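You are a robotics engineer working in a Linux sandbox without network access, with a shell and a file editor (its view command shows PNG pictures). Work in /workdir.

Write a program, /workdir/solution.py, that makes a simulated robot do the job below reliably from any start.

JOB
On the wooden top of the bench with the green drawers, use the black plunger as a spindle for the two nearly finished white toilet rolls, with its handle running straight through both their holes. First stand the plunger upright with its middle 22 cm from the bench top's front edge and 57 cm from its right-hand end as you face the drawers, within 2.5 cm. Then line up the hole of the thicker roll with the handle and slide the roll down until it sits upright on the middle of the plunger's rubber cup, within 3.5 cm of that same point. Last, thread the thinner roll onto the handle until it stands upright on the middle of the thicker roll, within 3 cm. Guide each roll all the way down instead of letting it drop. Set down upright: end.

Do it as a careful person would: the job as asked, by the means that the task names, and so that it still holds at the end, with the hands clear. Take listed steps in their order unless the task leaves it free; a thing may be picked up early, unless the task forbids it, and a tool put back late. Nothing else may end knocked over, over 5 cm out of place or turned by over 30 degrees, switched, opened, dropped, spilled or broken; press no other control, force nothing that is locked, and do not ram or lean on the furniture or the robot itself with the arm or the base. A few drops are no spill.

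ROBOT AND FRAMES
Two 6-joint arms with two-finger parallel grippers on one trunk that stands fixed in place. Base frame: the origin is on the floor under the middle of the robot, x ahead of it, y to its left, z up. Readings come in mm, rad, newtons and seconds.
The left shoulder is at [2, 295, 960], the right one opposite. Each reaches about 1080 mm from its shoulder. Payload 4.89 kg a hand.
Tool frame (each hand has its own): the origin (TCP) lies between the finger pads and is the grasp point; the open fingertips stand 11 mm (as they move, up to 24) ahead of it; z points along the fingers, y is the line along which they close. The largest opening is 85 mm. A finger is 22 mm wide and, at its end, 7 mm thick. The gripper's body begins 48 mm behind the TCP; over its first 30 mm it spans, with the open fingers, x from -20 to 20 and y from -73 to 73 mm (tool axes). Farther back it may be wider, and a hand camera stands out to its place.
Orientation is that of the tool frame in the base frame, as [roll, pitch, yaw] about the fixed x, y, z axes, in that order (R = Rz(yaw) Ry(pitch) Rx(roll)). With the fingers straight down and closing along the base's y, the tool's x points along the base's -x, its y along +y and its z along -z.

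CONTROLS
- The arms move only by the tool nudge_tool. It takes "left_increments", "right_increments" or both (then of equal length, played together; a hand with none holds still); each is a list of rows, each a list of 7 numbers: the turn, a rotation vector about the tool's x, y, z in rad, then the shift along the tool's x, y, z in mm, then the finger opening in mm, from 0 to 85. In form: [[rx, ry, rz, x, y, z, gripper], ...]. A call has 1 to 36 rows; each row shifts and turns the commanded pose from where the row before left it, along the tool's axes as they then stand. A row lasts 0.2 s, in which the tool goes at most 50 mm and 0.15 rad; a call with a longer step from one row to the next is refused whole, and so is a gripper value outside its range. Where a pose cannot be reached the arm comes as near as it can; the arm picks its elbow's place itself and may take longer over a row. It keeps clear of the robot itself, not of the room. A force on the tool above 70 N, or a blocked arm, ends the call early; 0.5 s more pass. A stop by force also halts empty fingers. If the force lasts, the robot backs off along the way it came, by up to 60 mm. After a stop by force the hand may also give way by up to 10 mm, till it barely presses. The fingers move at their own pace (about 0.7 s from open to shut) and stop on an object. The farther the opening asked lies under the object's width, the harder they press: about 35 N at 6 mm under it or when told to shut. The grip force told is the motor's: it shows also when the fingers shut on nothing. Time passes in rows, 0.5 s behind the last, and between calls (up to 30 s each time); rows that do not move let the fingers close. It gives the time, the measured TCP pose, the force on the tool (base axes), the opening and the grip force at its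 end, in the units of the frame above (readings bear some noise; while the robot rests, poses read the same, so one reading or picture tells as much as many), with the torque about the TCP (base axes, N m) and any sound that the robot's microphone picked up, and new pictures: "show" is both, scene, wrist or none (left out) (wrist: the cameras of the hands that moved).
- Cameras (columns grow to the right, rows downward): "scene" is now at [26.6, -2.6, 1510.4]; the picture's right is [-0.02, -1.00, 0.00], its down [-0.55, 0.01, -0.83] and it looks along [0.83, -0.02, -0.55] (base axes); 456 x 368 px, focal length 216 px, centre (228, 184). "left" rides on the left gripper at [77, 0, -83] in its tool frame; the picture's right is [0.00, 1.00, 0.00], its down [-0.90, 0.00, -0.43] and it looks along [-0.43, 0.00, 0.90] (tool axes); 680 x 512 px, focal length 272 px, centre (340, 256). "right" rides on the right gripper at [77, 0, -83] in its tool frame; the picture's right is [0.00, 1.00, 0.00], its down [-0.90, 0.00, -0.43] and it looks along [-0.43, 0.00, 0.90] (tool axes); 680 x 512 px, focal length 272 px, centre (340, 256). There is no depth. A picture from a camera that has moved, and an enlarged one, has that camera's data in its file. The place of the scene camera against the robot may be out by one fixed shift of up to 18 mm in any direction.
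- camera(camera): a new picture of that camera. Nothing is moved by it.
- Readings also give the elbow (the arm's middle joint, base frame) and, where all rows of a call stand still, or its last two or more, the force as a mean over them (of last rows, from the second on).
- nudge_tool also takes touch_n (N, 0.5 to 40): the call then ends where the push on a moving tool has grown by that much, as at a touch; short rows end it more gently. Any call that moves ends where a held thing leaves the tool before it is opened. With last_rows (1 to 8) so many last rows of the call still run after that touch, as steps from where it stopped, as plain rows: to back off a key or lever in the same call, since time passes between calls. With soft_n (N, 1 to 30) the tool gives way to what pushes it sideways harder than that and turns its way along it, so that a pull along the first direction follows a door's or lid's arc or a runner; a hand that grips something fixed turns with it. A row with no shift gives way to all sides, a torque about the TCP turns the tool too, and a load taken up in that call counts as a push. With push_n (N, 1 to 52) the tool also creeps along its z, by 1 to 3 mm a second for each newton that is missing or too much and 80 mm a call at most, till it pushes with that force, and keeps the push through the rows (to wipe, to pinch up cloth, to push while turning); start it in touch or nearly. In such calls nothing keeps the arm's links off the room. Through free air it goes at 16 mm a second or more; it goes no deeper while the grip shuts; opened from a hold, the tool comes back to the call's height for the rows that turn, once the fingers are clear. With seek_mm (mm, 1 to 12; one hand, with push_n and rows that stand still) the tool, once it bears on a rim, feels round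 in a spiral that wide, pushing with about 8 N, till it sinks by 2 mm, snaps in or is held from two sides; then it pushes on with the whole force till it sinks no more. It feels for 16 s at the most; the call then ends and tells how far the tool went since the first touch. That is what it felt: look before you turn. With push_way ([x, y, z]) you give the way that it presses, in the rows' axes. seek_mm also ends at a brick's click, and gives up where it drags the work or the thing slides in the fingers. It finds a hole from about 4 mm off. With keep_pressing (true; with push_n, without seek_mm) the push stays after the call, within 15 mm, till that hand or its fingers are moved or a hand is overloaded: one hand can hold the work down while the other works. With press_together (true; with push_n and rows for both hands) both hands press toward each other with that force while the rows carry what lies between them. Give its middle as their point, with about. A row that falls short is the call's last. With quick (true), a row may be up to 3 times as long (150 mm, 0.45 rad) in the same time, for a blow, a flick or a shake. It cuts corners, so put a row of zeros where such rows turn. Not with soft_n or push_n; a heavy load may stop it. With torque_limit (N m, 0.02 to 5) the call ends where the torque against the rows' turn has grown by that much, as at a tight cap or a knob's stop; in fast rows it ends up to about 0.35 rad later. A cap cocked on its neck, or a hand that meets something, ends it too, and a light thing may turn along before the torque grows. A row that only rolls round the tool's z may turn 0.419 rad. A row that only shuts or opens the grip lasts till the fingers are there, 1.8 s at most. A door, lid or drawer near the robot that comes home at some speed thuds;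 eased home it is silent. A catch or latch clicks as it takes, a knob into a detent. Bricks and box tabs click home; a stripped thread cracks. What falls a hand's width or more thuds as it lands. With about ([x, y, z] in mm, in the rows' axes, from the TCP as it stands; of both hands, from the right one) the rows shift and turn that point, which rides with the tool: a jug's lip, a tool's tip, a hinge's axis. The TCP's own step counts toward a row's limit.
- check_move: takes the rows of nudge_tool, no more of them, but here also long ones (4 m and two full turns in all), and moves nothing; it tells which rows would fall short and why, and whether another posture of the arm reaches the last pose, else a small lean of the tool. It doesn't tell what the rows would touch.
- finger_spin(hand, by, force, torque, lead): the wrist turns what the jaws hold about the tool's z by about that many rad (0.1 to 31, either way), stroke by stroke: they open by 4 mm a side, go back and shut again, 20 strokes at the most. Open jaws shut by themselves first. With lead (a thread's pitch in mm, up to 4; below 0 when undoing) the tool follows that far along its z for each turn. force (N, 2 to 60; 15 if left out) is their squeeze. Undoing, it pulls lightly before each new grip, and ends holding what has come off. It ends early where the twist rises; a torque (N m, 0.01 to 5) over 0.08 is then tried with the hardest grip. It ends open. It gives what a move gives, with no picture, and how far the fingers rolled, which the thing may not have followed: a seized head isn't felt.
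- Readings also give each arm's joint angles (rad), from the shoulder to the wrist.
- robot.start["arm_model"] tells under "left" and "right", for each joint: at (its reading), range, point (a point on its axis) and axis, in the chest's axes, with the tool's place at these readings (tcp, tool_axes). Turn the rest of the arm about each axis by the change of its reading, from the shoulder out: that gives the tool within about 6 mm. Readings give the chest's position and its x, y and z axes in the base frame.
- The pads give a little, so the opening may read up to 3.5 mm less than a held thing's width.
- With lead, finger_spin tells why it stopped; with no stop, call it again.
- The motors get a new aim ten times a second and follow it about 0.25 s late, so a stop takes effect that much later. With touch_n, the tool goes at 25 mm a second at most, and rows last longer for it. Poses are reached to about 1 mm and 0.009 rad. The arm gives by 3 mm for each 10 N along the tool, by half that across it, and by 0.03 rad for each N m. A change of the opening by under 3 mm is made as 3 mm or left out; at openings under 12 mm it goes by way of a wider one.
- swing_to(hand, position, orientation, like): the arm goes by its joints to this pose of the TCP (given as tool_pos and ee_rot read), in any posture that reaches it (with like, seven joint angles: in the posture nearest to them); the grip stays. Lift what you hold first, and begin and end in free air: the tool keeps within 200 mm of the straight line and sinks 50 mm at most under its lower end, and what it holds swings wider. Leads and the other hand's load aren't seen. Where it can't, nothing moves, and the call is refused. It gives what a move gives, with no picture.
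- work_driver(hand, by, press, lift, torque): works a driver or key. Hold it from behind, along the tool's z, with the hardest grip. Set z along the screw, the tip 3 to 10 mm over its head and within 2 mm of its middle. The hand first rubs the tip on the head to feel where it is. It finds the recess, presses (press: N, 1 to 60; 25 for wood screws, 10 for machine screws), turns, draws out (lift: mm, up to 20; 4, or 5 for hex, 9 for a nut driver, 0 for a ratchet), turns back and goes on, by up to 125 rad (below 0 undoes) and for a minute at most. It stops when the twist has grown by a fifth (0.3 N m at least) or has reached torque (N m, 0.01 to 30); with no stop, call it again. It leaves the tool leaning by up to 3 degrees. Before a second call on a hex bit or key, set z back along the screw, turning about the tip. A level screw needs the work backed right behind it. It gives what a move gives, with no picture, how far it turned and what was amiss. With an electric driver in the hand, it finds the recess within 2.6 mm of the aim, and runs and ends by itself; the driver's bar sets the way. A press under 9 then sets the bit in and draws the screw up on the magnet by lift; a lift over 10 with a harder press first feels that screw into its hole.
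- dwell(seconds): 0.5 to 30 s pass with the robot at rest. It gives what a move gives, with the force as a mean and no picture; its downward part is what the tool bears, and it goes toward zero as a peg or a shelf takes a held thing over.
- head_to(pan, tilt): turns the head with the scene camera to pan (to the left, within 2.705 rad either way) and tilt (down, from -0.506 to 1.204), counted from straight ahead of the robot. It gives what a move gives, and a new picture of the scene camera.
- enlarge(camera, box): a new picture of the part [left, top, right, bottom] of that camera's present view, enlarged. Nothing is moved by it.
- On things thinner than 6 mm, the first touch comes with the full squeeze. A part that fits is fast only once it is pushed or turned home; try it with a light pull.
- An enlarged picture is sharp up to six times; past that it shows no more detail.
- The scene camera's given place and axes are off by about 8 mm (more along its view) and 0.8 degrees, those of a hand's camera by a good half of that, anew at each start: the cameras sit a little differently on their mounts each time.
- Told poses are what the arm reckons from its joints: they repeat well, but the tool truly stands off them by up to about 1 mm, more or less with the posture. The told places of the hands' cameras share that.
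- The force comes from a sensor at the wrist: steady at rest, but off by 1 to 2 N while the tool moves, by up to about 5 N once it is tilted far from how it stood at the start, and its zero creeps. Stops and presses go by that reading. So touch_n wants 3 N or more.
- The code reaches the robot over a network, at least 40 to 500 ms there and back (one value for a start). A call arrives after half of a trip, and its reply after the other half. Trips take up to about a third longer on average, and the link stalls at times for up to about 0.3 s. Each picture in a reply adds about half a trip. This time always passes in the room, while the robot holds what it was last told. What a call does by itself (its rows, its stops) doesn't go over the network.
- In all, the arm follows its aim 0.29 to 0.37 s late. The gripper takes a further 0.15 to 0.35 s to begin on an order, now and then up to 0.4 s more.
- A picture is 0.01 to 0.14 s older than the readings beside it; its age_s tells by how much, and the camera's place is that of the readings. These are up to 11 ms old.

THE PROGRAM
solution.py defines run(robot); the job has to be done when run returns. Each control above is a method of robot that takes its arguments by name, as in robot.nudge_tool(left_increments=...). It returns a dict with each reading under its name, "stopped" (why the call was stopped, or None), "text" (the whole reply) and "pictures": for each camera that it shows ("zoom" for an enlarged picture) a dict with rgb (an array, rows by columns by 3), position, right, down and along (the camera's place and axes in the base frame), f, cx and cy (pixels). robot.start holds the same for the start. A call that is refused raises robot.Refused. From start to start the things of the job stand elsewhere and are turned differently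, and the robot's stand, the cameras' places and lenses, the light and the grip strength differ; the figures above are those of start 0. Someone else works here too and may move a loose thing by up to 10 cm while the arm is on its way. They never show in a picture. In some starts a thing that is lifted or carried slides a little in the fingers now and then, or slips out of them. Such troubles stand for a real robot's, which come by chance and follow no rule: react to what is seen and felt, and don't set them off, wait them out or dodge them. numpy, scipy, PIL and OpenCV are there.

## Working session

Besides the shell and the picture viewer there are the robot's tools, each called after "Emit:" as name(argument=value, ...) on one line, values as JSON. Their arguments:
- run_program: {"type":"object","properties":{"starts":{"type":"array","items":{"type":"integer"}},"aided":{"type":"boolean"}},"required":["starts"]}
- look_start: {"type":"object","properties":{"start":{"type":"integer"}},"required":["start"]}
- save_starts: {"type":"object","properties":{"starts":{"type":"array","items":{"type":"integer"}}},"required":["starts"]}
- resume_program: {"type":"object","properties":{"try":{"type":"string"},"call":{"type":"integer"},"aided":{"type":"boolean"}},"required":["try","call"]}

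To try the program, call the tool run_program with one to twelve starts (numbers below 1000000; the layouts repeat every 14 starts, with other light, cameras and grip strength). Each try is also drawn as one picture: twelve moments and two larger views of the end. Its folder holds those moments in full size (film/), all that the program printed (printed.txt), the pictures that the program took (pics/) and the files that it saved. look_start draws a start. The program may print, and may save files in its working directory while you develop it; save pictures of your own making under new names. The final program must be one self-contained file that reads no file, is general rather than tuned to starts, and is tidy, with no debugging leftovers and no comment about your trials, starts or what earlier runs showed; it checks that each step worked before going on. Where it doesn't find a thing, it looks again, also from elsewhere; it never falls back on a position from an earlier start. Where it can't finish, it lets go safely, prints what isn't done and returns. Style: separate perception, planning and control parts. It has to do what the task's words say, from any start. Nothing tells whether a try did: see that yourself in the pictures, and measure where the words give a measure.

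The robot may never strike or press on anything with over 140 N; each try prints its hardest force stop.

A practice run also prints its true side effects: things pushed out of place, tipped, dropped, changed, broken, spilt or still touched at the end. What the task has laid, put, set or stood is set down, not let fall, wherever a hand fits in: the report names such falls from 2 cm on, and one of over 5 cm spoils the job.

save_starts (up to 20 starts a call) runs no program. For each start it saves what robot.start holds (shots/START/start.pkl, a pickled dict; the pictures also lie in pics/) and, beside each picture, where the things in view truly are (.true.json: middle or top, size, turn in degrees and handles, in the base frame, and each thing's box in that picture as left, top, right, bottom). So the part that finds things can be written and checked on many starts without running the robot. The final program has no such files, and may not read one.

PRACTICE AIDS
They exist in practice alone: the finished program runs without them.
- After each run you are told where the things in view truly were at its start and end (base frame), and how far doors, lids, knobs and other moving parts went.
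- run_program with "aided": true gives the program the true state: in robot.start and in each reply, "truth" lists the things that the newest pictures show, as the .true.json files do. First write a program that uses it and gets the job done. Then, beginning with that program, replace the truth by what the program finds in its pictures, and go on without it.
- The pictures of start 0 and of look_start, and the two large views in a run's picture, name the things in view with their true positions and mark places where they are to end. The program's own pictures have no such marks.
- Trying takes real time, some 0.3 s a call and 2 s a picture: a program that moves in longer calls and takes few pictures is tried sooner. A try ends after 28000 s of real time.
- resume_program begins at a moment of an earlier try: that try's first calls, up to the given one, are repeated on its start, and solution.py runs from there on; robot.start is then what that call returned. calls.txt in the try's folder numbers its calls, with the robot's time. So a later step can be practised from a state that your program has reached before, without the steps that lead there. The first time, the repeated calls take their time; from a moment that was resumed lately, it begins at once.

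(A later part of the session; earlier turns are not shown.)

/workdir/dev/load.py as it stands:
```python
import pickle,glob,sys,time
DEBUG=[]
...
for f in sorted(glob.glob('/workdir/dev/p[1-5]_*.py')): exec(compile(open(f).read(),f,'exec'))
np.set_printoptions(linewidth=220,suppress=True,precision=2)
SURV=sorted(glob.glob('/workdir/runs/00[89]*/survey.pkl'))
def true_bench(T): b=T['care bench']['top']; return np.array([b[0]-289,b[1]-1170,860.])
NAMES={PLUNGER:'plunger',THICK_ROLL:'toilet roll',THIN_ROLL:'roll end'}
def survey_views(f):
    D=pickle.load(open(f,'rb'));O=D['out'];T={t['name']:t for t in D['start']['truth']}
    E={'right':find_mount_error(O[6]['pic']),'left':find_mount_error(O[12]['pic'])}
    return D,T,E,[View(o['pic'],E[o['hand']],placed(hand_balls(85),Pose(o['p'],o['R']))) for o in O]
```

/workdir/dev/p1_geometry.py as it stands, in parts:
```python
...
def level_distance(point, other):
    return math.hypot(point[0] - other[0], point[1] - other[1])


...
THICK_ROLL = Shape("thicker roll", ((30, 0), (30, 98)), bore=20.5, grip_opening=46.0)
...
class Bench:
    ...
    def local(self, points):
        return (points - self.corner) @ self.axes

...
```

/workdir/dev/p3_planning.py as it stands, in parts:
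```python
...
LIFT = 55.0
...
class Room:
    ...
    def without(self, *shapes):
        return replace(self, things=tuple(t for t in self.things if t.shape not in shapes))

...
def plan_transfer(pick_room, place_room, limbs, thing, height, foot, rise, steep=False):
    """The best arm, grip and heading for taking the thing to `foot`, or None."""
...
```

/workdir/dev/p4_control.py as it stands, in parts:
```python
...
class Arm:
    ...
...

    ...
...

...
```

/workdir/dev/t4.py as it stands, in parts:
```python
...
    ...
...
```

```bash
        merit = pick_room.merit(limb, [stood_off(grip, distance) for distance in APPROACH[::-1]]
                                + [grip.shifted(LIFT * UP)])
        if merit is None:
            continue
        load = thing.relative_to(grip)
        if load.axis[0] > 0:
            load = load.upended()
        key = limb.name, tuple(np.round(load.foot))
        if key not in placings:
            placings[key] = plan_placing(place_room, limb.holding(load), foot, rise)
        if placings[key] is not None:
            placing, heading = placings[key]
            options.append((merit + placing - drawback, Transfer(limb.name, grip, foot, rise, heading)))
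    return max(options, key=lambda option: option[0])[1] if options else None


def plan_watching(room, limb, target, heading):
    """A pose from which the arm's camera sees the target across the other hand's heading."""
    options = []
    for side, distance, dip in itertools.product(range(-90, 91, 10), (170, 240), (30, 45)):
        if 50 <= abs(side - heading) <= 130:
            pose = Pose(target - distance * bearing(side) + (dip - 30) / 60 * distance * UP,
                        tool_axes(bearing(side), dip))
            merit = room.merit(limb, [pose])
            if merit is not None:
                crossing = abs(math.sin(math.radians(side - heading)))
                options.append((merit + 40 * crossing - distance / 30 - dip / 10, pose))
    return [pose for _, pose in sorted(options, key=lambda option: -option[0])]


def free_spots(room, near):
    """Places on the bench with room all round, off the goal and the edge; the best come first."""
    spots = room.bench.point(*np.mgrid[90:260:20, 120:1000:20]).reshape(-1, 3)
    space = np.minimum(room.loose_gaps(np.c_[spots + 10 * UP, np.zeros(len(spots))]),
                       np.linalg.norm(spots - room.bench.goal, axis=1) - PLUNGER.radius)
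    merits = np.minimum(space, 100) - 0.1 * np.linalg.norm((spots - near)[:, :2], axis=1)
    order = np.argsort(-merits)
    return spots[order][space[order] > 55]
E
cat > p4_control.py <<'E'


# ======================================================================================
# Control: the arms
# ======================================================================================

TOUCH = 4.0


class Rig:
    """The robot's two arms, and its newest readings."""

    def __init__(self, robot):
        self.robot = robot
        self.readings = robot.start
        self.arms = {name: Arm(self, name) for name in ("left", "right")}

    def call(self, control, **arguments):
        try:
            reply = getattr(self.robot, control)(**arguments)
        except self.robot.Refused as refusal:
            raise Setback(f"{control} was refused: {refusal}") from refusal
        if "left_tool_pos" in reply:
            self.readings = reply
        return reply

    def other(self, arm):
        return next(other for other in self.arms.values() if other is not arm)

    def view(self, camera, picture):
        """The picture as a view in which the arms hide what lies behind them."""
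        error = self.arms[camera].mount_error if camera in self.arms else np.zeros(6)
        return View(picture, error, np.vstack([arm.limb.balls() for arm in self.arms.values()]))

    def look_round(self, pan, tilt):
        return self.view("scene", self.call("head_to", pan=pan, tilt=tilt)["pictures"]["scene"])


class Arm:
    """Moves one arm, and knows what its hand holds (`load`, in the tool frame)."""

    def __init__(self, rig, name):
        self.rig, self.name = rig, name
        start = rig.readings
        chest = Pose(np.array(start["chest position"]), np.array(start["chest axes"]).T)
        self.model = ArmModel(start["arm_model"][name], chest, self.pose)
        self.mount_error = np.zeros(6)
        self.opening = WIDE_OPEN
        self.load = None

    def _reading(self, name):
        return np.array(self.rig.readings[f"{self.name}_{name}"], float)

    @property
    def pose(self):
        return Pose(self._reading("tool_pos"),
                    Rotation.from_euler("xyz", self._reading("ee_rot")).as_matrix())

    @property
    def limb(self):
        return Limb(self.name, self.model, self._reading("joint angles")[self.model.used], self.pose,
                    min(float(self._reading("finger_gap")), WIDE_OPEN), self.load)

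    @property
    def held(self):
        return self.load.carried_by(self.pose)

    def picture(self):
        return self.rig.call("camera", camera=self.name)["pictures"][self.name]

    def look(self):
        return self.rig.view(self.name, self.picture())

    def _play(self, poses, **options):
        """Go through the poses, a row to each, and come to rest. Returns why it stopped, or None."""
        rows = [[*turn_between(a.axes, b.axes), *((b.position - a.position) @ a.axes), self.opening]
                for a, b in itertools.pairwise([self.pose, *poses, poses[-1]])]
        for first in range(0, len(rows), 36):
            increments = {f"{self.name}_increments": np.array(rows[first:first + 36]).tolist()}
            stopped = self.rig.call("nudge_tool", **increments, **options)["stopped"]
            self._check_hold(stopped)
            if stopped:
                return stopped
        return None

    def _check_hold(self, stopped):
        if self.load is not None and ("left the tool" in (stopped or "") or not self._feels_thing()):
            name, self.load = self.load.shape.name, None
            raise Setback(f"the {name} has slipped out of the fingers")

    def _feels_thing(self):
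        return self._reading("finger_gap") > self.opening + 1.5 and self._reading("grasp_force") > 1.5

    def move(self, goal, gently=False):
        """A straight move that starts and ends softly."""
        start = self.pose
        pace = 0.55 if gently or self.load is not None else 1.0
        steps = start.steps_to(goal, 30 * pace, 0.09 * pace)
        shares = (1 - np.cos(np.linspace(0, math.pi, steps + 1)[1:])) / 2
        stopped = self._play([start.towards(goal, share) for share in shares])
        if stopped or self.pose.steps_to(goal, 5, 0.04) > 1:
            raise Setback(f"the {self.name} arm didn't arrive: {stopped or 'it fell short'}")

    def lower(self, distance, step):
        """Go straight down till the hand feels a touch. Returns whether it did."""
        start, steps = self.pose, max(1, math.ceil(distance / step))
        poses = [start.shifted(-distance * share * UP) for share in np.linspace(0, 1, steps + 1)[1:]]
        return self._play(poses, touch_n=TOUCH) is not None

    def _set_fingers(self, opening):
        self.opening = opening
        self.rig.call("nudge_tool", **{f"{self.name}_increments": [[0.0] * 6 + [opening]]})

    def grip(self, thing):
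        self._set_fingers(thing.shape.grip_opening)
        if not self._feels_thing():
            raise Setback(f"the fingers have missed the {thing.shape.name}")
        load = thing.relative_to(self.pose)
        self.load = load.upended() if load.axis[0] > 0 else load

    def release(self):
        self.load = None
        self._set_fingers(WIDE_OPEN)
E
cat > p5_job.py <<'E'


# ======================================================================================
# The job
# ======================================================================================

# Viewpoints as (arm, from the front edge, from the right end, height, heading, dip).
CALIBRATION_VIEWS = ((-80, 530, 30), (-120, 560, 20), (-60, 600, 35))
FRONT_VIEWS = (("right", -25, 400, 450, 0, 90), ("right", -25, 100, 450, 0, 90),
               ("left", -50, 700, 450, 0, 90), ("left", -25, 1000, 450, 0, 90))
CLOSE_VIEWS = (("right", 160, 400, 370, 0, 90), ("right", 80, 170, 370, 0, 90))
SPARE_VIEWS = (("right", -60, 480, 340, -20, 65), ("right", -70, 100, 300, 30, 55),
               ("left", -70, 680, 340, 20, 60), ("left", -70, 1000, 340, -35, 55))
RESTING_PLACES = (("right", -90, 200, 420, 0, 45), ("left", -90, 950, 420, 0, 45))

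GOAL_TOLERANCE = 12.0
MAX_ROUNDS = 14


class Job:
    """Looks at the bench, does the first step that is still open, and looks again."""

    def __init__(self, robot):
        self.rig = Rig(robot)
        self.bench = None
        self.clutter = None
        self.things = {}
        self.calibrated = set()
        self.set_down = set()
        self.open_steps = ["standing the plunger", "threading the thicker roll",
                           "threading the thinner roll"]

    # ---- moving about ----

    def room(self, arm=None):
        other = None if arm is None else self.rig.other(arm).limb.balls()
        return Room(self.bench, self.clutter, tuple(self.things.values()), other)

    def travel(self, arm, goal):
        """Take a clear way to the goal. Returns whether there was one."""
        route = plan_route(self.room(arm), arm.limb, goal)
        for pose in route or ():
            arm.move(pose)
        return route is not None

    def go_to(self, name, from_front, from_end, height, heading, dip):
        axes = self.bench.axes @ tool_axes(bearing(heading), dip)
        return self.travel(self.rig.arms[name],
                           Pose(self.bench.point(from_front, from_end, height), axes))

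    def views_from(self, viewpoints):
        return [self.rig.arms[place[0]].look() for place in viewpoints if self.go_to(*place)]

    def rest(self):
        for place in RESTING_PLACES:
            self.go_to(*place)

    def withdraw(self, arm):
        """Straight up, which is clear of all that stands on the bench wherever it has got to."""
        room = replace(self.room(arm), things=())
        margin = min(GRIP_MARGIN, room.clearance(arm.limb) - 2)
        rise = BENCH_HEIGHT + PLUNGER.height + 100 - arm.pose.position[2]
        for height in np.arange(rise, 10, -25):
            if sweep(room, arm.limb, arm.pose.shifted(height * UP), margin):
                arm.move(arm.pose.shifted(height * UP), gently=True)
                return

    # ---- looking ----

    def locate_bench(self):
        views = [self.rig.view(*item) for item in self.rig.robot.start["pictures"].items()]
        self.bench = find_bench(views)
        for pan, tilt in ((-0.3, 0.75), (0.2, 0.7), (-0.55, 0.6)):
            if self.bench is None:
                views.append(self.rig.look_round(pan, tilt))
                self.bench = find_bench(views)
        if self.bench is None:
            raise Setback("the bench isn't in sight")

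    def calibrate(self, name, from_end):
        arm = self.rig.arms[name]
        for from_front, height, dip in CALIBRATION_VIEWS:
            if self.go_to(name, from_front, from_end, height, 0, dip):
                error = find_mount_error(arm.picture())
                if error is not None:
                    arm.mount_error = error
                    self.calibrated.add(name)
                    return
        print(f"The {name} camera couldn't be calibrated; its told place is used.")

    def survey(self):
        """Find the bench, the three things and the clutter anew."""
        if self.bench is None:
            self.locate_bench()
        for name, from_end in (("left", 850), ("right", 300)):
            if name not in self.calibrated:
                self.calibrate(name, from_end)
        views = self.views_from(FRONT_VIEWS)
        things = find_things(views, self.bench)
        if len(things) < 3:
            views += self.views_from(SPARE_VIEWS)
            things = find_things(views, self.bench, thorough=True)
        if PLUNGER not in things:
            raise Setback("the plunger isn't to be seen standing on the bench")
        self.things, self.clutter = things, Clutter(views, self.bench, things.values())
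        close = self.views_from(CLOSE_VIEWS)
        self.rest()
        bench = find_bench(close if len(close) > 1 else close + views, self.bench)
        if bench is None:
            raise Setback("the bench's edges aren't to be seen")
        self.bench, views = bench, views + close
        self.things = {**things, **find_things(views, bench, thorough=True, known=things)}
        self.clutter = Clutter(views, bench, self.things.values())

    def confirm(self, thing, views):
        """Refine a resting thing's place; it must still be about where it was."""
        thing, match = refit_resting(thing, views)
        LOG("confirm", thing=thing, match=match, colour=colour_of(thing, views, self.bench))
        if match < STILL_THERE:
            raise Setback(f"the {thing.shape.name} is no longer where it was")
        self.things[thing.shape] = thing
        return thing

    def measure_load(self, arm, threading):
        """See from both hands how the load sits in the fingers, and where the handle is."""
        views = [arm.look(), self.rig.other(arm).look()]
        held, match = refit_held(arm.held, arm.pose, views)
        LOG("held", thing=held, match=match)
        if match < STILL_THERE:
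            raise Setback(f"it isn't clear how the {held.shape.name} sits in the fingers")
        arm.load = held.relative_to(arm.pose)
        if threading:
            for view in views:
                view.block(held.balls())
            self.confirm(self.things[PLUNGER], views)

    # ---- taking and placing ----

    def post_watcher(self, arm, load, plan):
        """Set the other hand where its camera sees the placing from the side."""
        watcher = self.rig.other(arm)
        down = upright_pose(load, plan.foot, plan.heading)
        poses = [arm.pose, down, down.shifted(plan.rise * UP), down.shifted(plan.rise / 2 * UP),
                 stood_off(down, APPROACH[0])]
        if arm.load is None:
            poses += [plan.grip, stood_off(plan.grip, APPROACH[0])]
        limbs = [replace(arm.limb, opening=WIDE_OPEN).at(pose) for pose in poses]
        swept = np.vstack([limb.balls() for limb in limbs if limb is not None]) + (0, 0, 0, 20)
        target = plan.foot + max(0.65 * plan.rise + 60, 220 if load.shape is PLUNGER else 170) * UP
        for pose in plan_watching(replace(self.room(), other_arm=swept), watcher.limb, target,
                                  plan.heading)[:6]:
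            if self.travel(watcher, pose):
                return
        raise Setback("there is no place to watch from")

    def pick(self, arm, thing, grip):
        """Close in on the thing, looking again at each stop, and grip it."""
        if not self.travel(arm, stood_off(grip, APPROACH[0])):
            raise Setback(f"there is no clear way to the {thing.shape.name}")
        planned = thing.middle
        for distance in (*APPROACH[1:], 0.0):
            thing = self.confirm(thing, [arm.look()])
            goal = stood_off(grip.shifted(thing.middle - planned), distance)
            if arm.pose.steps_to(goal, 1.5, 0.02) > 1:
                arm.move(goal, gently=True)
        arm.grip(thing)
        del self.things[thing.shape]
        self.set_down.discard(thing.shape)

    def carry(self, arm, plan, threading):
        """Take the load to above its place, keeping it low for as long as possible."""
        hover = upright_pose(arm.load, plan.foot + plan.rise * UP, plan.heading)
        if threading and is_on_handle(arm.held, self.things[PLUNGER]):
            arm.move(arm.pose.shifted((hover.position - arm.pose.position)[2] * UP))
            return
        arm.move(arm.pose.shifted(LIFT * UP))
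        if threading:
            self.confirm(self.things[PLUNGER], [self.rig.other(arm).look()])
            inward = (plan.foot - arm.held.middle) * (1, 1, 0)
            spare = np.linalg.norm(inward) - 150
            if spare > 20:
                self.travel(arm, arm.pose.shifted(spare * unit(inward)))
        if not self.travel(arm, hover):
            raise Setback(f"there is no clear way with the {arm.load.shape.name}")

    def line_up(self, arm, plan, threading):
        """Bring the load upright and right over its place. Returns the height that is left."""
        for _ in range(4):
            self.measure_load(arm, threading)
            foot = self.things[PLUNGER].at(plan.foot[2] - BENCH_HEIGHT) if threading else plan.foot
            height = arm.held.foot[2] - foot[2]
            if height < 6 or (level_distance(arm.held.foot, foot) < 2.5 and arm.held.lean < 2):
                break
            if height > plan.rise - OVER_HANDLE:
                height = max(height, plan.rise - 10)
            arm.move(upright_pose(arm.load, foot + height * UP, plan.heading))
        return arm.held.foot[2] - foot[2]

    def guide_down(self, arm, plan, threading):
        """Lower the load in stages, lining it up before each, until its place bears it."""
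        touched = False
        for _ in range(14):
            height = self.line_up(arm, plan, threading)
            entering = threading and height > plan.rise - OVER_HANDLE - 15
            if height < (6 if touched else 1.5):
                return
            if entering and touched:
                arm.move(arm.pose.shifted((plan.rise - height) * UP))
                touched = False
            elif entering:
                touched = arm.lower(height - plan.rise + OVER_HANDLE + 40, step=4)
            elif height > 70:
                arm.move(arm.pose.shifted(-min(height - 40, 140) * UP), gently=True)
                touched = False
            else:
                touched = arm.lower(height + 6, step=2)
        raise Setback(f"the {arm.load.shape.name} won't go down")

    def place(self, arm, plan, threading):
        self.guide_down(arm, plan, threading)
        thing = arm.held
        arm.release()
        self.things[thing.shape] = thing
        self.set_down.add(thing.shape)
        arm.move(stood_off(arm.pose, APPROACH[0]), gently=True)

    def transfer(self, thing, plan, threading=False):
        arm = self.rig.arms[plan.arm]
        self.post_watcher(arm, thing.held_by(plan.grip), plan)
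        self.pick(arm, thing, plan.grip)
        self.carry(arm, plan, threading)
        self.place(arm, plan, threading)

    def limbs(self):
        return [arm.limb for arm in self.rig.arms.values()]

    # ---- the steps ----

    def move_aside(self, roll):
        """Stand a roll on a free spot, where it is out of the way and easy to take."""
        print(f"Moving the {roll.shape.name} to a free spot.")
        room = self.room().without(roll.shape)
        spots = [spot for spot in free_spots(room, roll.middle)
                 if level_distance(spot, roll.middle) > 70]
        for spot, steep in itertools.product(spots[:12:4], (False, True)):
            plan = plan_transfer(room, room, self.limbs(), roll, ROLL_GRIP_HEIGHT, spot, LIFT, steep)
            if plan is not None:
                self.transfer(roll, plan)
                return
        raise Setback(f"no hand fits round the {roll.shape.name}")

    def stand_plunger(self):
        plunger = self.things[PLUNGER]
        rolls = [thing for thing in self.things.values() if thing is not plunger]
        threaded = [roll.shape for roll in rolls if is_on_handle(roll, plunger)]
        on_goal = Thing(PLUNGER, self.bench.goal, UP)
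        for roll in rolls:
            if roll.shape not in threaded and gap_between(roll.balls(), on_goal.balls()) < 10:
                self.move_aside(roll)
                return
        print("Standing the plunger on its spot.")
        room = self.room().without(PLUNGER, *threaded)
        height = 270 + 105 * bool(threaded) if threaded else 230
        plan = plan_transfer(room, room, self.limbs(), plunger, height, self.bench.goal, LIFT)
        if plan is None:
            raise Setback("no hand fits round the plunger")
        for shape in threaded:
            del self.things[shape]
        self.transfer(plunger, plan)

    def thread(self, shape):
        if shape not in self.things:
            raise Setback(f"the {shape.name} isn't to be seen on the bench")
        roll, plunger = self.things[shape], self.things[PLUNGER]
        seat = SEAT_HEIGHT[shape]
        place_room = self.room().without(PLUNGER, THICK_ROLL, shape)
        pick_room = place_room if is_on_handle(roll, plunger) else self.room().without(shape)
        plan = plan_transfer(pick_room, place_room, self.limbs(), roll, ROLL_GRIP_HEIGHT,
                             plunger.at(seat), PLUNGER.height + OVER_HANDLE - seat)
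        if plan is None:
            self.move_aside(roll)
            return
        print(f"Threading the {shape.name}.")
        self.transfer(roll, plan, threading=True)

    def is_done(self, shape):
        """Whether the thing was set down by hand and is seen where it belongs."""
        if shape not in self.things or shape not in self.set_down:
            return False
        if shape is PLUNGER:
            return level_distance(self.things[shape].foot, self.bench.goal) < GOAL_TOLERANCE
        return is_on_handle(self.things[shape], self.things[PLUNGER])

    # ---- setbacks ----

    def put_away(self, arm):
        """Stand what the hand holds on a free spot, or else on what is right under it."""
        try:
            if PLUNGER in self.things and is_on_handle(arm.held, self.things[PLUNGER]):
                rise = BENCH_HEIGHT + PLUNGER.height + OVER_HANDLE - arm.held.foot[2]
                arm.move(arm.pose.shifted(max(rise, 0) * UP))
            if arm.load.shape is not PLUNGER:
                for spot in free_spots(self.room(), arm.held.middle)[:40:4]:
                    placing = plan_placing(self.room(arm), arm.limb, spot, LIFT)
                    if placing and self.travel(arm, upright_pose(arm.load, spot + LIFT * UP, placing[1])):
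                        break
        except Setback as setback:
            print(f"Setback: {setback}.")
        if arm.load is not None:
            arm.lower(max(arm.held.foot[2] - BENCH_HEIGHT + 8, 1), step=3)

    def recover(self):
        """Empty both hands safely and lift them clear."""
        for arm in self.rig.arms.values():
            with self.setbacks_noted():
                if arm.load is not None:
                    self.put_away(arm)
            with self.setbacks_noted():
                arm.release()
        for arm in self.rig.arms.values():
            with self.setbacks_noted():
                if self.bench is not None:
                    self.withdraw(arm)
        self.rig.call("dwell", seconds=1.5)

    @staticmethod
    @contextlib.contextmanager
    def setbacks_noted():
        try:
            yield
        except Setback as setback:
            print(f"Setback: {setback}.")

    def run(self):
        shapes = [PLUNGER, THICK_ROLL, THIN_ROLL]
        for rounds_left in range(MAX_ROUNDS, -1, -1):
            try:
                self.survey()
                shapes = [shape for shape in (PLUNGER, THICK_ROLL, THIN_ROLL) if not self.is_done(shape)]
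                if not shapes or not rounds_left:
                    break
                if shapes[0] is PLUNGER:
                    self.stand_plunger()
                else:
                    self.thread(shapes[0])
            except Setback as setback:
                print(f"Setback: {setback}.")
                self.recover()
        if shapes:
            print("Not in place:", ", ".join(shape.name for shape in shapes))
        else:
            miss = level_distance(self.things[PLUNGER].foot, self.bench.goal)
            print(f"Done: the plunger stands {miss:.0f} mm from its spot, with both rolls on it.")


def run(robot):
    Job(robot).run()
E
python3 - <<'E'
s=open('p1_geometry.py').read()
s=s.replace('''import itertools
import math
from dataclasses import dataclass
''','''import contextlib
import itertools
import math
from dataclasses import dataclass, replace
''').replace("from scipy.spatial.transform import Rotation","from scipy.spatial.distance import cdist\nfrom scipy.spatial.transform import Rotation")
s=s.replace('''    def carried_by(self, pose):''','''    def held_by(self, pose):
        """The thing in the frame of a hand that grips it, with its foot on the camera's side."""
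        load = self.relative_to(pose)
        return load if load.axis[0] < 0.1 else Thing(self.shape, load.at(self.shape.height), -load.axis)

    def carried_by(self, pose):''')
s=s.replace('''@dataclass(frozen=True, eq=False)
class Bench:''','''def is_on_handle(roll, plunger):
    return level_distance(roll.middle, plunger.foot) < 20 and roll.foot[2] > plunger.foot[2] + 60


@dataclass(frozen=True, eq=False)
class Bench:''')
open('p1_geometry.py','w').write(s)
s=open('p3_planning.py').read()
s=s.replace('''        load = thing.relative_to(grip)
        if load.axis[0] > 0:
            load = load.upended()
''','''        load = thing.held_by(grip)
''')
open('p3_planning.py','w').write(s)
s=open('p4_control.py').read()
s=s.replace('''        load = thing.relative_to(self.pose)
        self.load = load.upended() if load.axis[0] > 0 else load
''','''        self.load = thing.held_by(self.pose)
''')
open('p4_control.py','w').write(s)
s=open('p2_perception.py').read()
old=s[s.index("    finds = []\n    while len(finds) < 4"):s.index("\n\nclass Clutter")]
new='''    for other in others:
        scores[other.distance(middles) < shape.radius / 2] = 0
    finds = []
    while len(finds) < 4 and scores.max() > 0.2:
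        index = scores.argmax()
        scores[np.linalg.norm(middles - middles[index], axis=1) < 30] = 0
        thing, edges = refit_resting(Thing(shape, feet[index], axes[index]), views)
        finds.append((edges, colour_of(thing, views, bench), thing))
    LOG("search", shape=shape.name, lying=lying, finds=[(round(f[0], 2), round(f[1], 2)) for f in finds])
    finds = [find for find in finds if find[0] > 0.48 and find[1] > 0.45]
    return max(finds, key=lambda find: find[0] * find[1])[-1] if finds else None


def find_on_handle(shape, views, bench, plunger):
    """The roll on its seat on the handle, or None where the handle is bare there."""
    guess = Thing(shape, plunger.at(SEAT_HEIGHT[shape]), UP)
    white, count = 0.0, 3.0
    for view in views:
        mask = view.mask("white", bench)
        if mask is not None:
            pixels, seen = view.project(guess.at(np.linspace(15, 60, 10)[:, None]))
            white, count = white + sample(mask, pixels)[seen].sum(), count + seen.sum()
    roll, match = fit_thing(guess, views, [(direction, 12) for direction in np.eye(3)])
    LOG("seat", thing=roll, match=match, white=white / count)
    return roll if white / count > 0.55 and match > STILL_THERE else None


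def find_things(views, bench, thorough=False):
    """Those of the three things that the views show, by their shapes."""
    plunger = search_bench(PLUNGER, views, bench)
    things = {} if plunger is None else {PLUNGER: plunger}
    for shape in (THICK_ROLL, THIN_ROLL):
        roll = plunger and find_on_handle(shape, views, bench, plunger)
        roll = roll or search_bench(shape, views, bench, things.values())
        if thorough:
            roll = roll or search_bench(shape, views, bench, things.values(), lying=True)
        if roll:
            things[shape] = roll
    return things
'''
s=s.replace(old,new)
s=s.replace("def search_bench(shape, views, bench, lying=False):",'''def refit_held(guess, tool, views):
    """Refine a thing between the fingers, where it may have slid and tipped."""
    closing = tool.axes[:, 1]
    forward = unit(np.cross(closing, guess.axis))
    return fit_thing(guess, views, [(forward, 15), (guess.axis, 30), (closing, 2.9)],
                     [(closing, 12 if guess.shape.bore else 6), (forward, 2 if guess.shape.bore else 0.7)],
                     pivot=(tool.position - guess.foot) @ guess.axis)


def colour_of(thing, views, bench):
    return colour_match(thing.shape, views, bench, thing.foot[None], thing.axis[None])[0]


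def search_bench(shape, views, bench, others=(), lying=False):''')
s=s.replace('''def sample(image, pixels):''','''STILL_THERE = 0.35


def sample(image, pixels):''').replace(".reshape(-1, 2, 3)\n\n\nSTILL",".reshape(-1, 2, 3)\n\nSTILL")
open('p2_perception.py','w').write(s)
s=open('p5_job.py').read()
s=s.replace("find_things(views, bench, thorough=True, known=things)","find_things(views, bench, thorough=True)")
open('p5_job.py','w').write(s)
E
cat > harness.py <<'E'


# ---------------- dev harness (not in the final program) ----------------
import pickle, time, builtins
_REC = dict(calls=[], log=[])
_NAMES = {"plunger": "plunger", "thicker roll": "toilet roll", "thinner roll": "roll end"}
_LINES = []
_TRUTH = {}
_T = [0.0]
def print(*a):
    line = " ".join(str(x) for x in a)
    builtins.print(f"[{_T[0]:.0f}s #{len(_REC['calls'])}]", line[:160]); _LINES.append(f"[{_T[0]:.0f}s #{len(_REC['calls'])}] >>> " + line)
def LOG(tag, **kw):
    text = ""
    th = kw.get("thing")
    if th is not None:
        text = f"{th.shape.name} {np.round(th.middle, 1)} lean {th.lean:.1f}"
        t = _TRUTH.get(_NAMES[th.shape.name])
        if t: text += f" ERR {np.round(th.middle - t['centre'], 1)} tilt {t['tilt']}"
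    rest = {k: (round(float(v), 2) if isinstance(v, (float, np.floating)) else v) for k, v in kw.items() if k != "thing"}
    _LINES.append(f"[{_T[0]:.0f}s #{len(_REC['calls'])}] {tag} {text} {rest}".replace("np.float64", "").replace("np.float32", ""))
    _REC["log"].append((len(_REC["calls"]), tag, {k: ((v.shape.name, v.foot, v.axis) if isinstance(v, Thing) else v) for k, v in kw.items()}))
class _Spy:
    def __init__(self, robot):
        self._r = robot; self.start = robot.start; self.Refused = robot.Refused
    def __getattr__(self, name):
        def call(**kw):
            r = getattr(self._r, name)(**kw)
            _T[0] = r.get("time", _T[0])
            for t in r.get("truth") or []: _TRUTH[t["name"]] = t
            light = {k: v for k, v in r.items() if k not in ("pictures", "text")}
            light["pictures"] = {c: {k: v for k, v in p.items() if k != "rgb"} for c, p in (r.get("pictures") or {}).items()}
            _REC["calls"].append((name, kw, light))
            if name == "nudge_tool":
                h = "left" if "left_increments" in kw else "right"
                _LINES.append(f"[{_T[0]:.0f}s #{len(_REC['calls'])}]     {h} rows {len(kw[h + '_increments'])} -> {np.round(r[h + '_tool_pos'])} gap {r[h + '_finger_gap']} {r[h + '_grasp_force']}N f {r[h + '_ft_force']} {'touch' if 'touch_n' in kw else ''} {(r['stopped'] or '')[:70]}")
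            return r
        return call
def run(robot):
    t0 = time.process_time()
    job = Job(_Spy(robot))
    try:
        job.run()
    finally:
        _REC["errors"] = {n: a.mount_error for n, a in job.rig.arms.items()}
        _REC["bench"] = job.bench and (job.bench.corner, job.bench.yaw)
        _REC["start"] = {k: v for k, v in robot.start.items() if k != "pictures"}
        pickle.dump(_REC, open("rec.pkl", "wb"))
        open("log.txt", "w").write("\n".join(_LINES) + f"\ncpu {time.process_time() - t0:.0f}\n")
E
cat > build.sh <<'E'
#!/bin/bash
# build.sh dev [extra.py] -> solution.py with harness; build.sh final -> clean program
cd /workdir/dev
if [ "$1" = final ]; then cat p1_*.py p2_*.py p3_*.py p4_*.py p5_*.py | grep -v '^ *LOG(' > ../solution.py
else cat p1_*.py p2_*.py p3_*.py p4_*.py p5_*.py harness.py $2 > ../solution.py; fi
python3 -m py_compile ../solution.py && wc -l ../solution.py; rm -rf ../__pycache__
E
chmod +x build.sh; ./build.sh dev; sed -i 's/^DEBUG=\[\]/DEBUG=[]\ndef LOG(tag,**kw): DEBUG.append((tag,kw))/' load.py
cat > t4.py <<'E'
from load import *
class FakeRobot:
    class Refused(Exception): pass
    def __init__(s,start): s.start=start
for f in SURV:
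    D,T,E,V=survey_views(f);S=D['start']
    job=Job(FakeRobot(S))
    t=time.time();job.locate_bench();print(f.split('/')[3],job.bench.corner-true_bench(T),round(time.time()-t,1))
    for name,end in (('left',850),('right',300)):
        arm=job.rig.arms[name];g=Pose(job.bench.point(-80,end,530),tool_axes(bearing(0),30))
        t=time.time();r=plan_route(job.room(arm),arm.limb,g);print('  calib',name,r and [p.position for p in r],round(job.room(arm).clearance(arm.limb)),round(time.time()-t,1))
    b=find_bench([V[1],V[2]],job.bench);vs=[V[i] for i in(0,1,2,7,8)]
    t=time.time();job.bench=b;job.things=find_things(vs,b);job.clutter=Clutter(vs,b,job.things.values());print('  survey',round(time.time()-t,1))
    limbs=[a.limb.at(Pose(b.point(*pl[1:4]),tool_axes(bearing(0),45))) for pl in RESTING_PLACES for a in [job.rig.arms[pl[0]]]]
    def show(n,p,t):
        z=p and p.grip.axes[:,2]
        print('  ',n,p and (p.arm,p.grip.position,'head',round(math.degrees(math.atan2(z[1],z[0]))),'dip',round(math.degrees(math.asin(-z[2]))),'place',p.heading),round(time.time()-t,1))
    t=time.time();room=job.room().without(PLUNGER);show('plunger',plan_transfer(room,room,limbs,job.things[PLUNGER],230,b.goal,LIFT),t)
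    job.things[PLUNGER]=Thing(PLUNGER,b.goal,UP)
    for sh in (THICK_ROLL,THIN_ROLL):
        t=time.time();seat=SEAT_HEIGHT[sh]
        show(sh.name,plan_transfer(job.room().without(sh),job.room().without(PLUNGER,THICK_ROLL,sh),limbs,job.things[sh],72,b.goal+seat*UP,462-seat),t)
        job.things[sh]=Thing(sh,b.goal+seat*UP,UP)
E
python3 t4.py
```

```text
1474 ../solution.py
008_start0 [-25.53  -5.75   0.  ] 0.2
  calib left [array([ 479.57,  274.71, 1390.  ])] 73 0.0
  calib right [array([ 476.27, -275.28, 1390.  ])] 93 0.0
  survey 2.6
   plunger ('left', array([ 720.05,  257.54, 1090.  ]), 'head', 0, 'dip', 40, 'place', -15) 1.6
   thicker roll ('left', array([ 704.52, -262.24,  932.  ]), 'head', -45, 'dip', 40, 'place', -15) 1.0
   thinner roll ('left', array([662.52, -39.66, 932.  ]), 'head', -30, 'dip', 40, 'place', -15) 1.2
009_start1 [-20.73 -14.31   0.  ] 0.1
  calib left [array([ 484.38,  266.15, 1390.  ])] 78 0.0
  calib right [array([ 481.08, -283.84, 1390.  ])] 79 0.0
  survey 2.8
   plunger ('right', array([ 717.55,  188.58, 1090.  ]), 'head', 30, 'dip', 40, 'place', 15) 1.6
   thicker roll ('left', array([ 624.37, -211.5 ,  932.  ]), 'head', -45, 'dip', 40, 'place', -15) 1.0
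   thinner roll ('left', array([661.2 , -45.01, 932.  ]), 'head', -30, 'dip', 40, 'place', -15) 1.1
009_start10 [-16.4   -3.36   0.  ] 0.1
  calib left [array([ 483.6 ,  376.64, 1390.  ])] 82 0.0
  calib right [array([ 483.6 , -173.36, 1390.  ])] 84 0.0
  survey 2.8
   plunger ('left', array([ 729.1 ,  288.95, 1090.  ]), 'head', 0, 'dip', 40, 'place', -15) 1.6
   thicker roll ('right', array([ 632.43, -250.39,  932.  ]), 'head', 0, 'dip', 32, 'place', 30) 0.9
   thinner roll ('left', array([678.41,  48.94, 932.  ]), 'head', -15, 'dip', 40, 'place', -15) 1.0
009_start13 [-20.68   2.89   0.  ] 0.1
  calib left [array([ 484.42,  283.35, 1390.  ])] 78 0.0
  calib right [array([ 481.12, -266.64, 1390.  ])] 81 0.0
  survey 2.6
   plunger ('right', array([ 716.99,  175.54, 1090.  ]), 'head', 30, 'dip', 40, 'place', 15) 1.4
   thicker roll ('right', array([ 835.61, -264.86,  932.  ]), 'head', -60, 'dip', 32, 'place', 15) 0.6
   thinner roll ('left', array([680.03, -51.18, 932.  ]), 'head', -30, 'dip', 40, 'place', -15) 0.9
009_start18 [-13.33 -12.32   0.  ] 0.1
  calib left [array([ 539.22,  267.92, 1390.  ])] 89 0.0
  calib right [array([ 537.57, -282.08, 1390.  ])] 92 0.0
  survey 2.7
   plunger ('right', array([ 797.02,  175.52, 1090.  ]), 'head', 30, 'dip', 40, 'place', 15) 1.5
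   thicker roll ('right', array([ 746.65, -253.66,  932.  ]), 'head', 0, 'dip', 32, 'place', 15) 0.9
   thinner roll ('right', array([730.63, -52.25, 932.  ]), 'head', 15, 'dip', 32, 'place', 15) 0.9
009_start5 [-9.53 -5.75  0.  ] 0.1
  calib left [array([ 495.57,  324.71, 1390.  ])] 63 0.0
  calib right [array([ 492.27, -225.28, 1390.  ])] 88 0.0
  survey 2.5
   plunger ('left', array([ 716.35,  287.28, 1090.  ]), 'head', 0, 'dip', 40, 'place', -15) 1.6
   thicker roll None 0.3
   thinner roll ('left', array([678.39,   0.35, 932.  ]), 'head', -30, 'dip', 40, 'place', -15) 1.1
009_start7 [-14.8    1.92   0.  ] 0.1
  calib left [array([ 249.4,  119.6, 1473.8]), array([ 485.2 ,  331.92, 1390.  ])] 69 0.0
  calib right [array([ 485.2 , -218.08, 1390.  ])] 84 0.0
  survey 2.8
   plunger ('left', array([ 730.25,  240.41, 1090.  ]), 'head', 0, 'dip', 40, 'place', -15) 1.7
   thicker roll ('right', array([ 671.46, -337.44,  932.  ]), 'head', 0, 'dip', 32, 'place', 30) 0.5
   thinner roll ('left', array([680.26,  -0.26, 932.  ]), 'head', -30, 'dip', 40, 'place', -15) 1.1
009_start8 [-18.13  -3.76   0.  ] 0.1
  calib left [array([ 534.42,  276.48, 1390.  ])] 72 0.0
  calib right [array([ 532.77, -273.52, 1390.  ])] 78 0.0
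  survey 2.5
   plunger ('right', array([ 780.94,  191.89, 1090.  ]), 'head', 30, 'dip', 40, 'place', 15) 1.5
   thicker roll ('right', array([ 856.25, -283.44,  932.  ]), 'head', -60, 'dip', 32, 'place', 15) 0.5
   thinner roll ('right', array([747.24, -62.79, 932.  ]), 'head', 15, 'dip', 32, 'place', 15) 1.0
```

```bash
cd /workdir/dev; python3 - <<'E'
s=open('p3_planning.py').read()
s=s.replace('''            placing, heading = placings[key]
''','''            placing, heading = placings[key]
            drawback += 0.04 * abs(grip.position[1] - limb.model.points[0, 1])
''')
open('p3_planning.py','w').write(s)
s=open('t4.py').read()
s=s.replace("        job.things[sh]=Thing","""        if sh is THICK_ROLL:
            room=job.room().without(sh);t=time.time();sp=[p for p in free_spots(room,job.things[sh].middle) if level_distance(p,job.things[sh].middle)>70]
            show('  steep '+str(b.local(sp[0])),plan_transfer(room,room,limbs,job.things[sh],72,sp[0],LIFT,True),t)
        job.things[sh]=Thing""")
open('t4.py','w').write(s)
E
python3 t4.py | grep -v -e calib -e survey; ./build.sh dev
```

```text
008_start0 [-25.53  -5.75   0.  ] 0.2
   plunger ('left', array([ 720.05,  257.54, 1090.  ]), 'head', 0, 'dip', 40, 'place', -15) 1.5
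   thicker roll ('right', array([ 704.52, -262.24,  932.  ]), 'head', -30, 'dip', 40, 'place', 15) 1.0
     steep [190. 340.   0.] ('right', array([ 704.52, -262.24,  932.  ]), 'head', -30, 'dip', 60, 'place', -15) 0.7
   thinner roll ('right', array([662.52, -39.66, 932.  ]), 'head', 15, 'dip', 40, 'place', 15) 1.1
009_start1 [-20.73 -14.31   0.  ] 0.1
   plunger ('left', array([ 717.55,  188.58, 1090.  ]), 'head', -15, 'dip', 40, 'place', -15) 1.3
   thicker roll ('right', array([ 624.37, -211.5 ,  932.  ]), 'head', 0, 'dip', 40, 'place', 15) 0.9
     steep [110. 400.   0.] ('right', array([ 624.37, -211.5 ,  932.  ]), 'head', 0, 'dip', 90, 'place', -15) 0.8
   thinner roll ('right', array([661.2 , -45.01, 932.  ]), 'head', 15, 'dip', 40, 'place', 15) 1.1
009_start10 [-16.4   -3.36   0.  ] 0.1
   plunger ('left', array([ 729.1 ,  288.95, 1090.  ]), 'head', 0, 'dip', 40, 'place', -15) 1.7
   thicker roll ('right', array([ 632.43, -250.39,  932.  ]), 'head', 0, 'dip', 32, 'place', 30) 1.0
     steep [ 90. 320.   0.] ('right', array([ 632.43, -250.39,  932.  ]), 'head', 0, 'dip', 60, 'place', 15) 0.8
   thinner roll ('left', array([678.41,  48.94, 932.  ]), 'head', -15, 'dip', 40, 'place', -15) 1.1
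009_start13 [-20.68   2.89   0.  ] 0.1
   plunger ('left', array([ 716.99,  175.54, 1090.  ]), 'head', -15, 'dip', 40, 'place', -15) 1.4
   thicker roll ('right', array([ 835.61, -264.86,  932.  ]), 'head', -60, 'dip', 32, 'place', 15) 0.7
     steep [210. 360.   0.] ('right', array([ 835.61, -264.86,  932.  ]), 'head', -30, 'dip', 60, 'place', 0) 0.5
   thinner roll ('right', array([680.03, -51.18, 932.  ]), 'head', 15, 'dip', 40, 'place', 15) 1.1
009_start18 [-13.33 -12.32   0.  ] 0.1
   plunger ('left', array([ 797.02,  175.52, 1090.  ]), 'head', -15, 'dip', 40, 'place', -15) 1.8
   thicker roll ('right', array([ 746.65, -253.66,  932.  ]), 'head', 0, 'dip', 32, 'place', 15) 1.0
     steep [110. 400.   0.] ('right', array([ 746.65, -253.66,  932.  ]), 'head', 0, 'dip', 60, 'place', 15) 0.8
   thinner roll ('right', array([730.63, -52.25, 932.  ]), 'head', 15, 'dip', 32, 'place', 15) 1.0
009_start5 [-9.53 -5.75  0.  ] 0.1
   plunger ('left', array([ 716.35,  287.28, 1090.  ]), 'head', 0, 'dip', 40, 'place', -15) 1.6
   thicker roll None 0.2
     steep [250. 340.   0.] None 0.2
   thinner roll ('left', array([678.39,   0.35, 932.  ]), 'head', -30, 'dip', 40, 'place', -15) 1.0
009_start7 [-14.8    1.92   0.  ] 0.1
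   plunger ('left', array([ 730.25,  240.41, 1090.  ]), 'head', 0, 'dip', 40, 'place', -15) 1.6
   thicker roll ('right', array([ 671.46, -337.44,  932.  ]), 'head', 0, 'dip', 32, 'place', 30) 0.5
     steep [ 90. 320.   0.] ('right', array([ 671.46, -337.44,  932.  ]), 'head', 0, 'dip', 60, 'place', 15) 0.4
   thinner roll ('left', array([680.26,  -0.26, 932.  ]), 'head', -30, 'dip', 40, 'place', -15) 1.0
009_start8 [-18.13  -3.76   0.  ] 0.1
   plunger ('left', array([ 780.94,  191.89, 1090.  ]), 'head', 0, 'dip', 40, 'place', -15) 1.7
   thicker roll ('right', array([ 856.25, -283.44,  932.  ]), 'head', -60, 'dip', 32, 'place', 15) 0.6
     steep [230. 360.   0.] ('right', array([ 856.25, -283.44,  932.  ]), 'head', -60, 'dip', 60, 'place', 0) 0.5
   thinner roll ('right', array([747.24, -62.79, 932.  ]), 'head', 15, 'dip', 32, 'place', 15) 0.9
1475 ../solution.py
```

Emit:
run_program(starts=[0], aided=true)

```text
start 0: the program ran to its end; ended at 1456 s after 730 calls; force stops 0; side effects: none; picture: runs/010_start0/film.png
truly, at the start (base frame, mm): plunger middle [721.0, 256.0, 1075.0], turned 92.0 degrees; care bench top [869.0, 600.0, 860.0], turned -90.0 degrees; toilet roll middle [706.0, -263.0, 909.0], turned 135.0 degrees; roll end middle [664.0, -40.0, 910.0], turned 138.0 degrees
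truly, at the end (base frame, mm): plunger middle [796.0, -9.0, 1075.0], turned 77.0 degrees; care bench top [869.0, 600.0, 860.0], turned -90.0 degrees; toilet roll middle [795.0, -7.0, 1025.0], turned -179.0 degrees; roll end middle [748.0, -166.0, 910.0], turned 136.0 degrees
truly, parts that move: sanitiser box start button slides from 0 (shut) to 3 (open) mm: -0 at the start, -0 to -0 on the way, -0 at the end; face steamer switch slides from 0 (shut) to 16 (open) mm: 0 at the start, 0 to 0 on the way, 0 at the end; sanitiser box lid turns from 0 (shut) to 105 (open) degrees: -0 at the start, -0 to -0 on the way, -0 at the end; water alarm cover turns from 0 (shut) to 110 (open) degrees: -0 at the start, -0 to -0 on the way, -0 at the end; water alarm test button slides from 0 (shut) to 3 (open) mm: -0 at the start, -0 to -0 on the way, -0 at the end; curling wand switch slides from 0 (shut) to 26 (open) mm: 0 at the start, 0 to 0 on the way, 0 at the end; battery tester test button slides from 0 (shut) to 3 (open) mm: -0 at the start, -0 to -0 on the way, -0 at the end; battery tester cover turns from 0 (shut) to 110 (open) degrees: -0 at the start, -0 to -0 on the way, -0 at the end
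[36s #18] Standing the plunger on its spot.
[116s #68] Threading the thicker roll.
[209s #124] Threading the thinner roll.
[259s #154] Setback: the plunger is no longer where it was.
[319s #177] Threading the thinner roll.
[361s #204] Setback: the plunger is no longer where it was.
[420s #227] Threading the thinner roll.
[469s #257] Setback: the plunger is no longer where it was.
[529s #280] Threading the thinner roll.
[572s #307] Setback: the plunger is no longer where it was.
[632s #330] Threading the thinner roll.
[680s #360] Setback: the plunger is no longer where it was.
[740s #383] Threading the thinner roll.
[786s #410] Setback: the plunger is no longer where it was.
[846s #433] Threading the thinner roll.
[895s #463] Setback: the plunger is no longer where it was.
[955s #486] Threading the thinner roll.
[986s #504] Setback: it isn't clear how the thinner roll sits in the fingers.
[1045s #527] Threading the thinner roll.
[1094s #558] Setback: the plunger is no longer where it was.
[1152s #579] Threading the thinner roll.
[1195s #607] Setback: the plunger is no longer where it was.
[1254s #630] Threading the thinner roll.
[1296s #657] Setback: the plunger is no longer where it was.
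[1355s #680] Threading the thinner roll.
[1396s #707] Setback: the plunger is no longer where it was.
[1456s #730] Not in place: thinner roll
```

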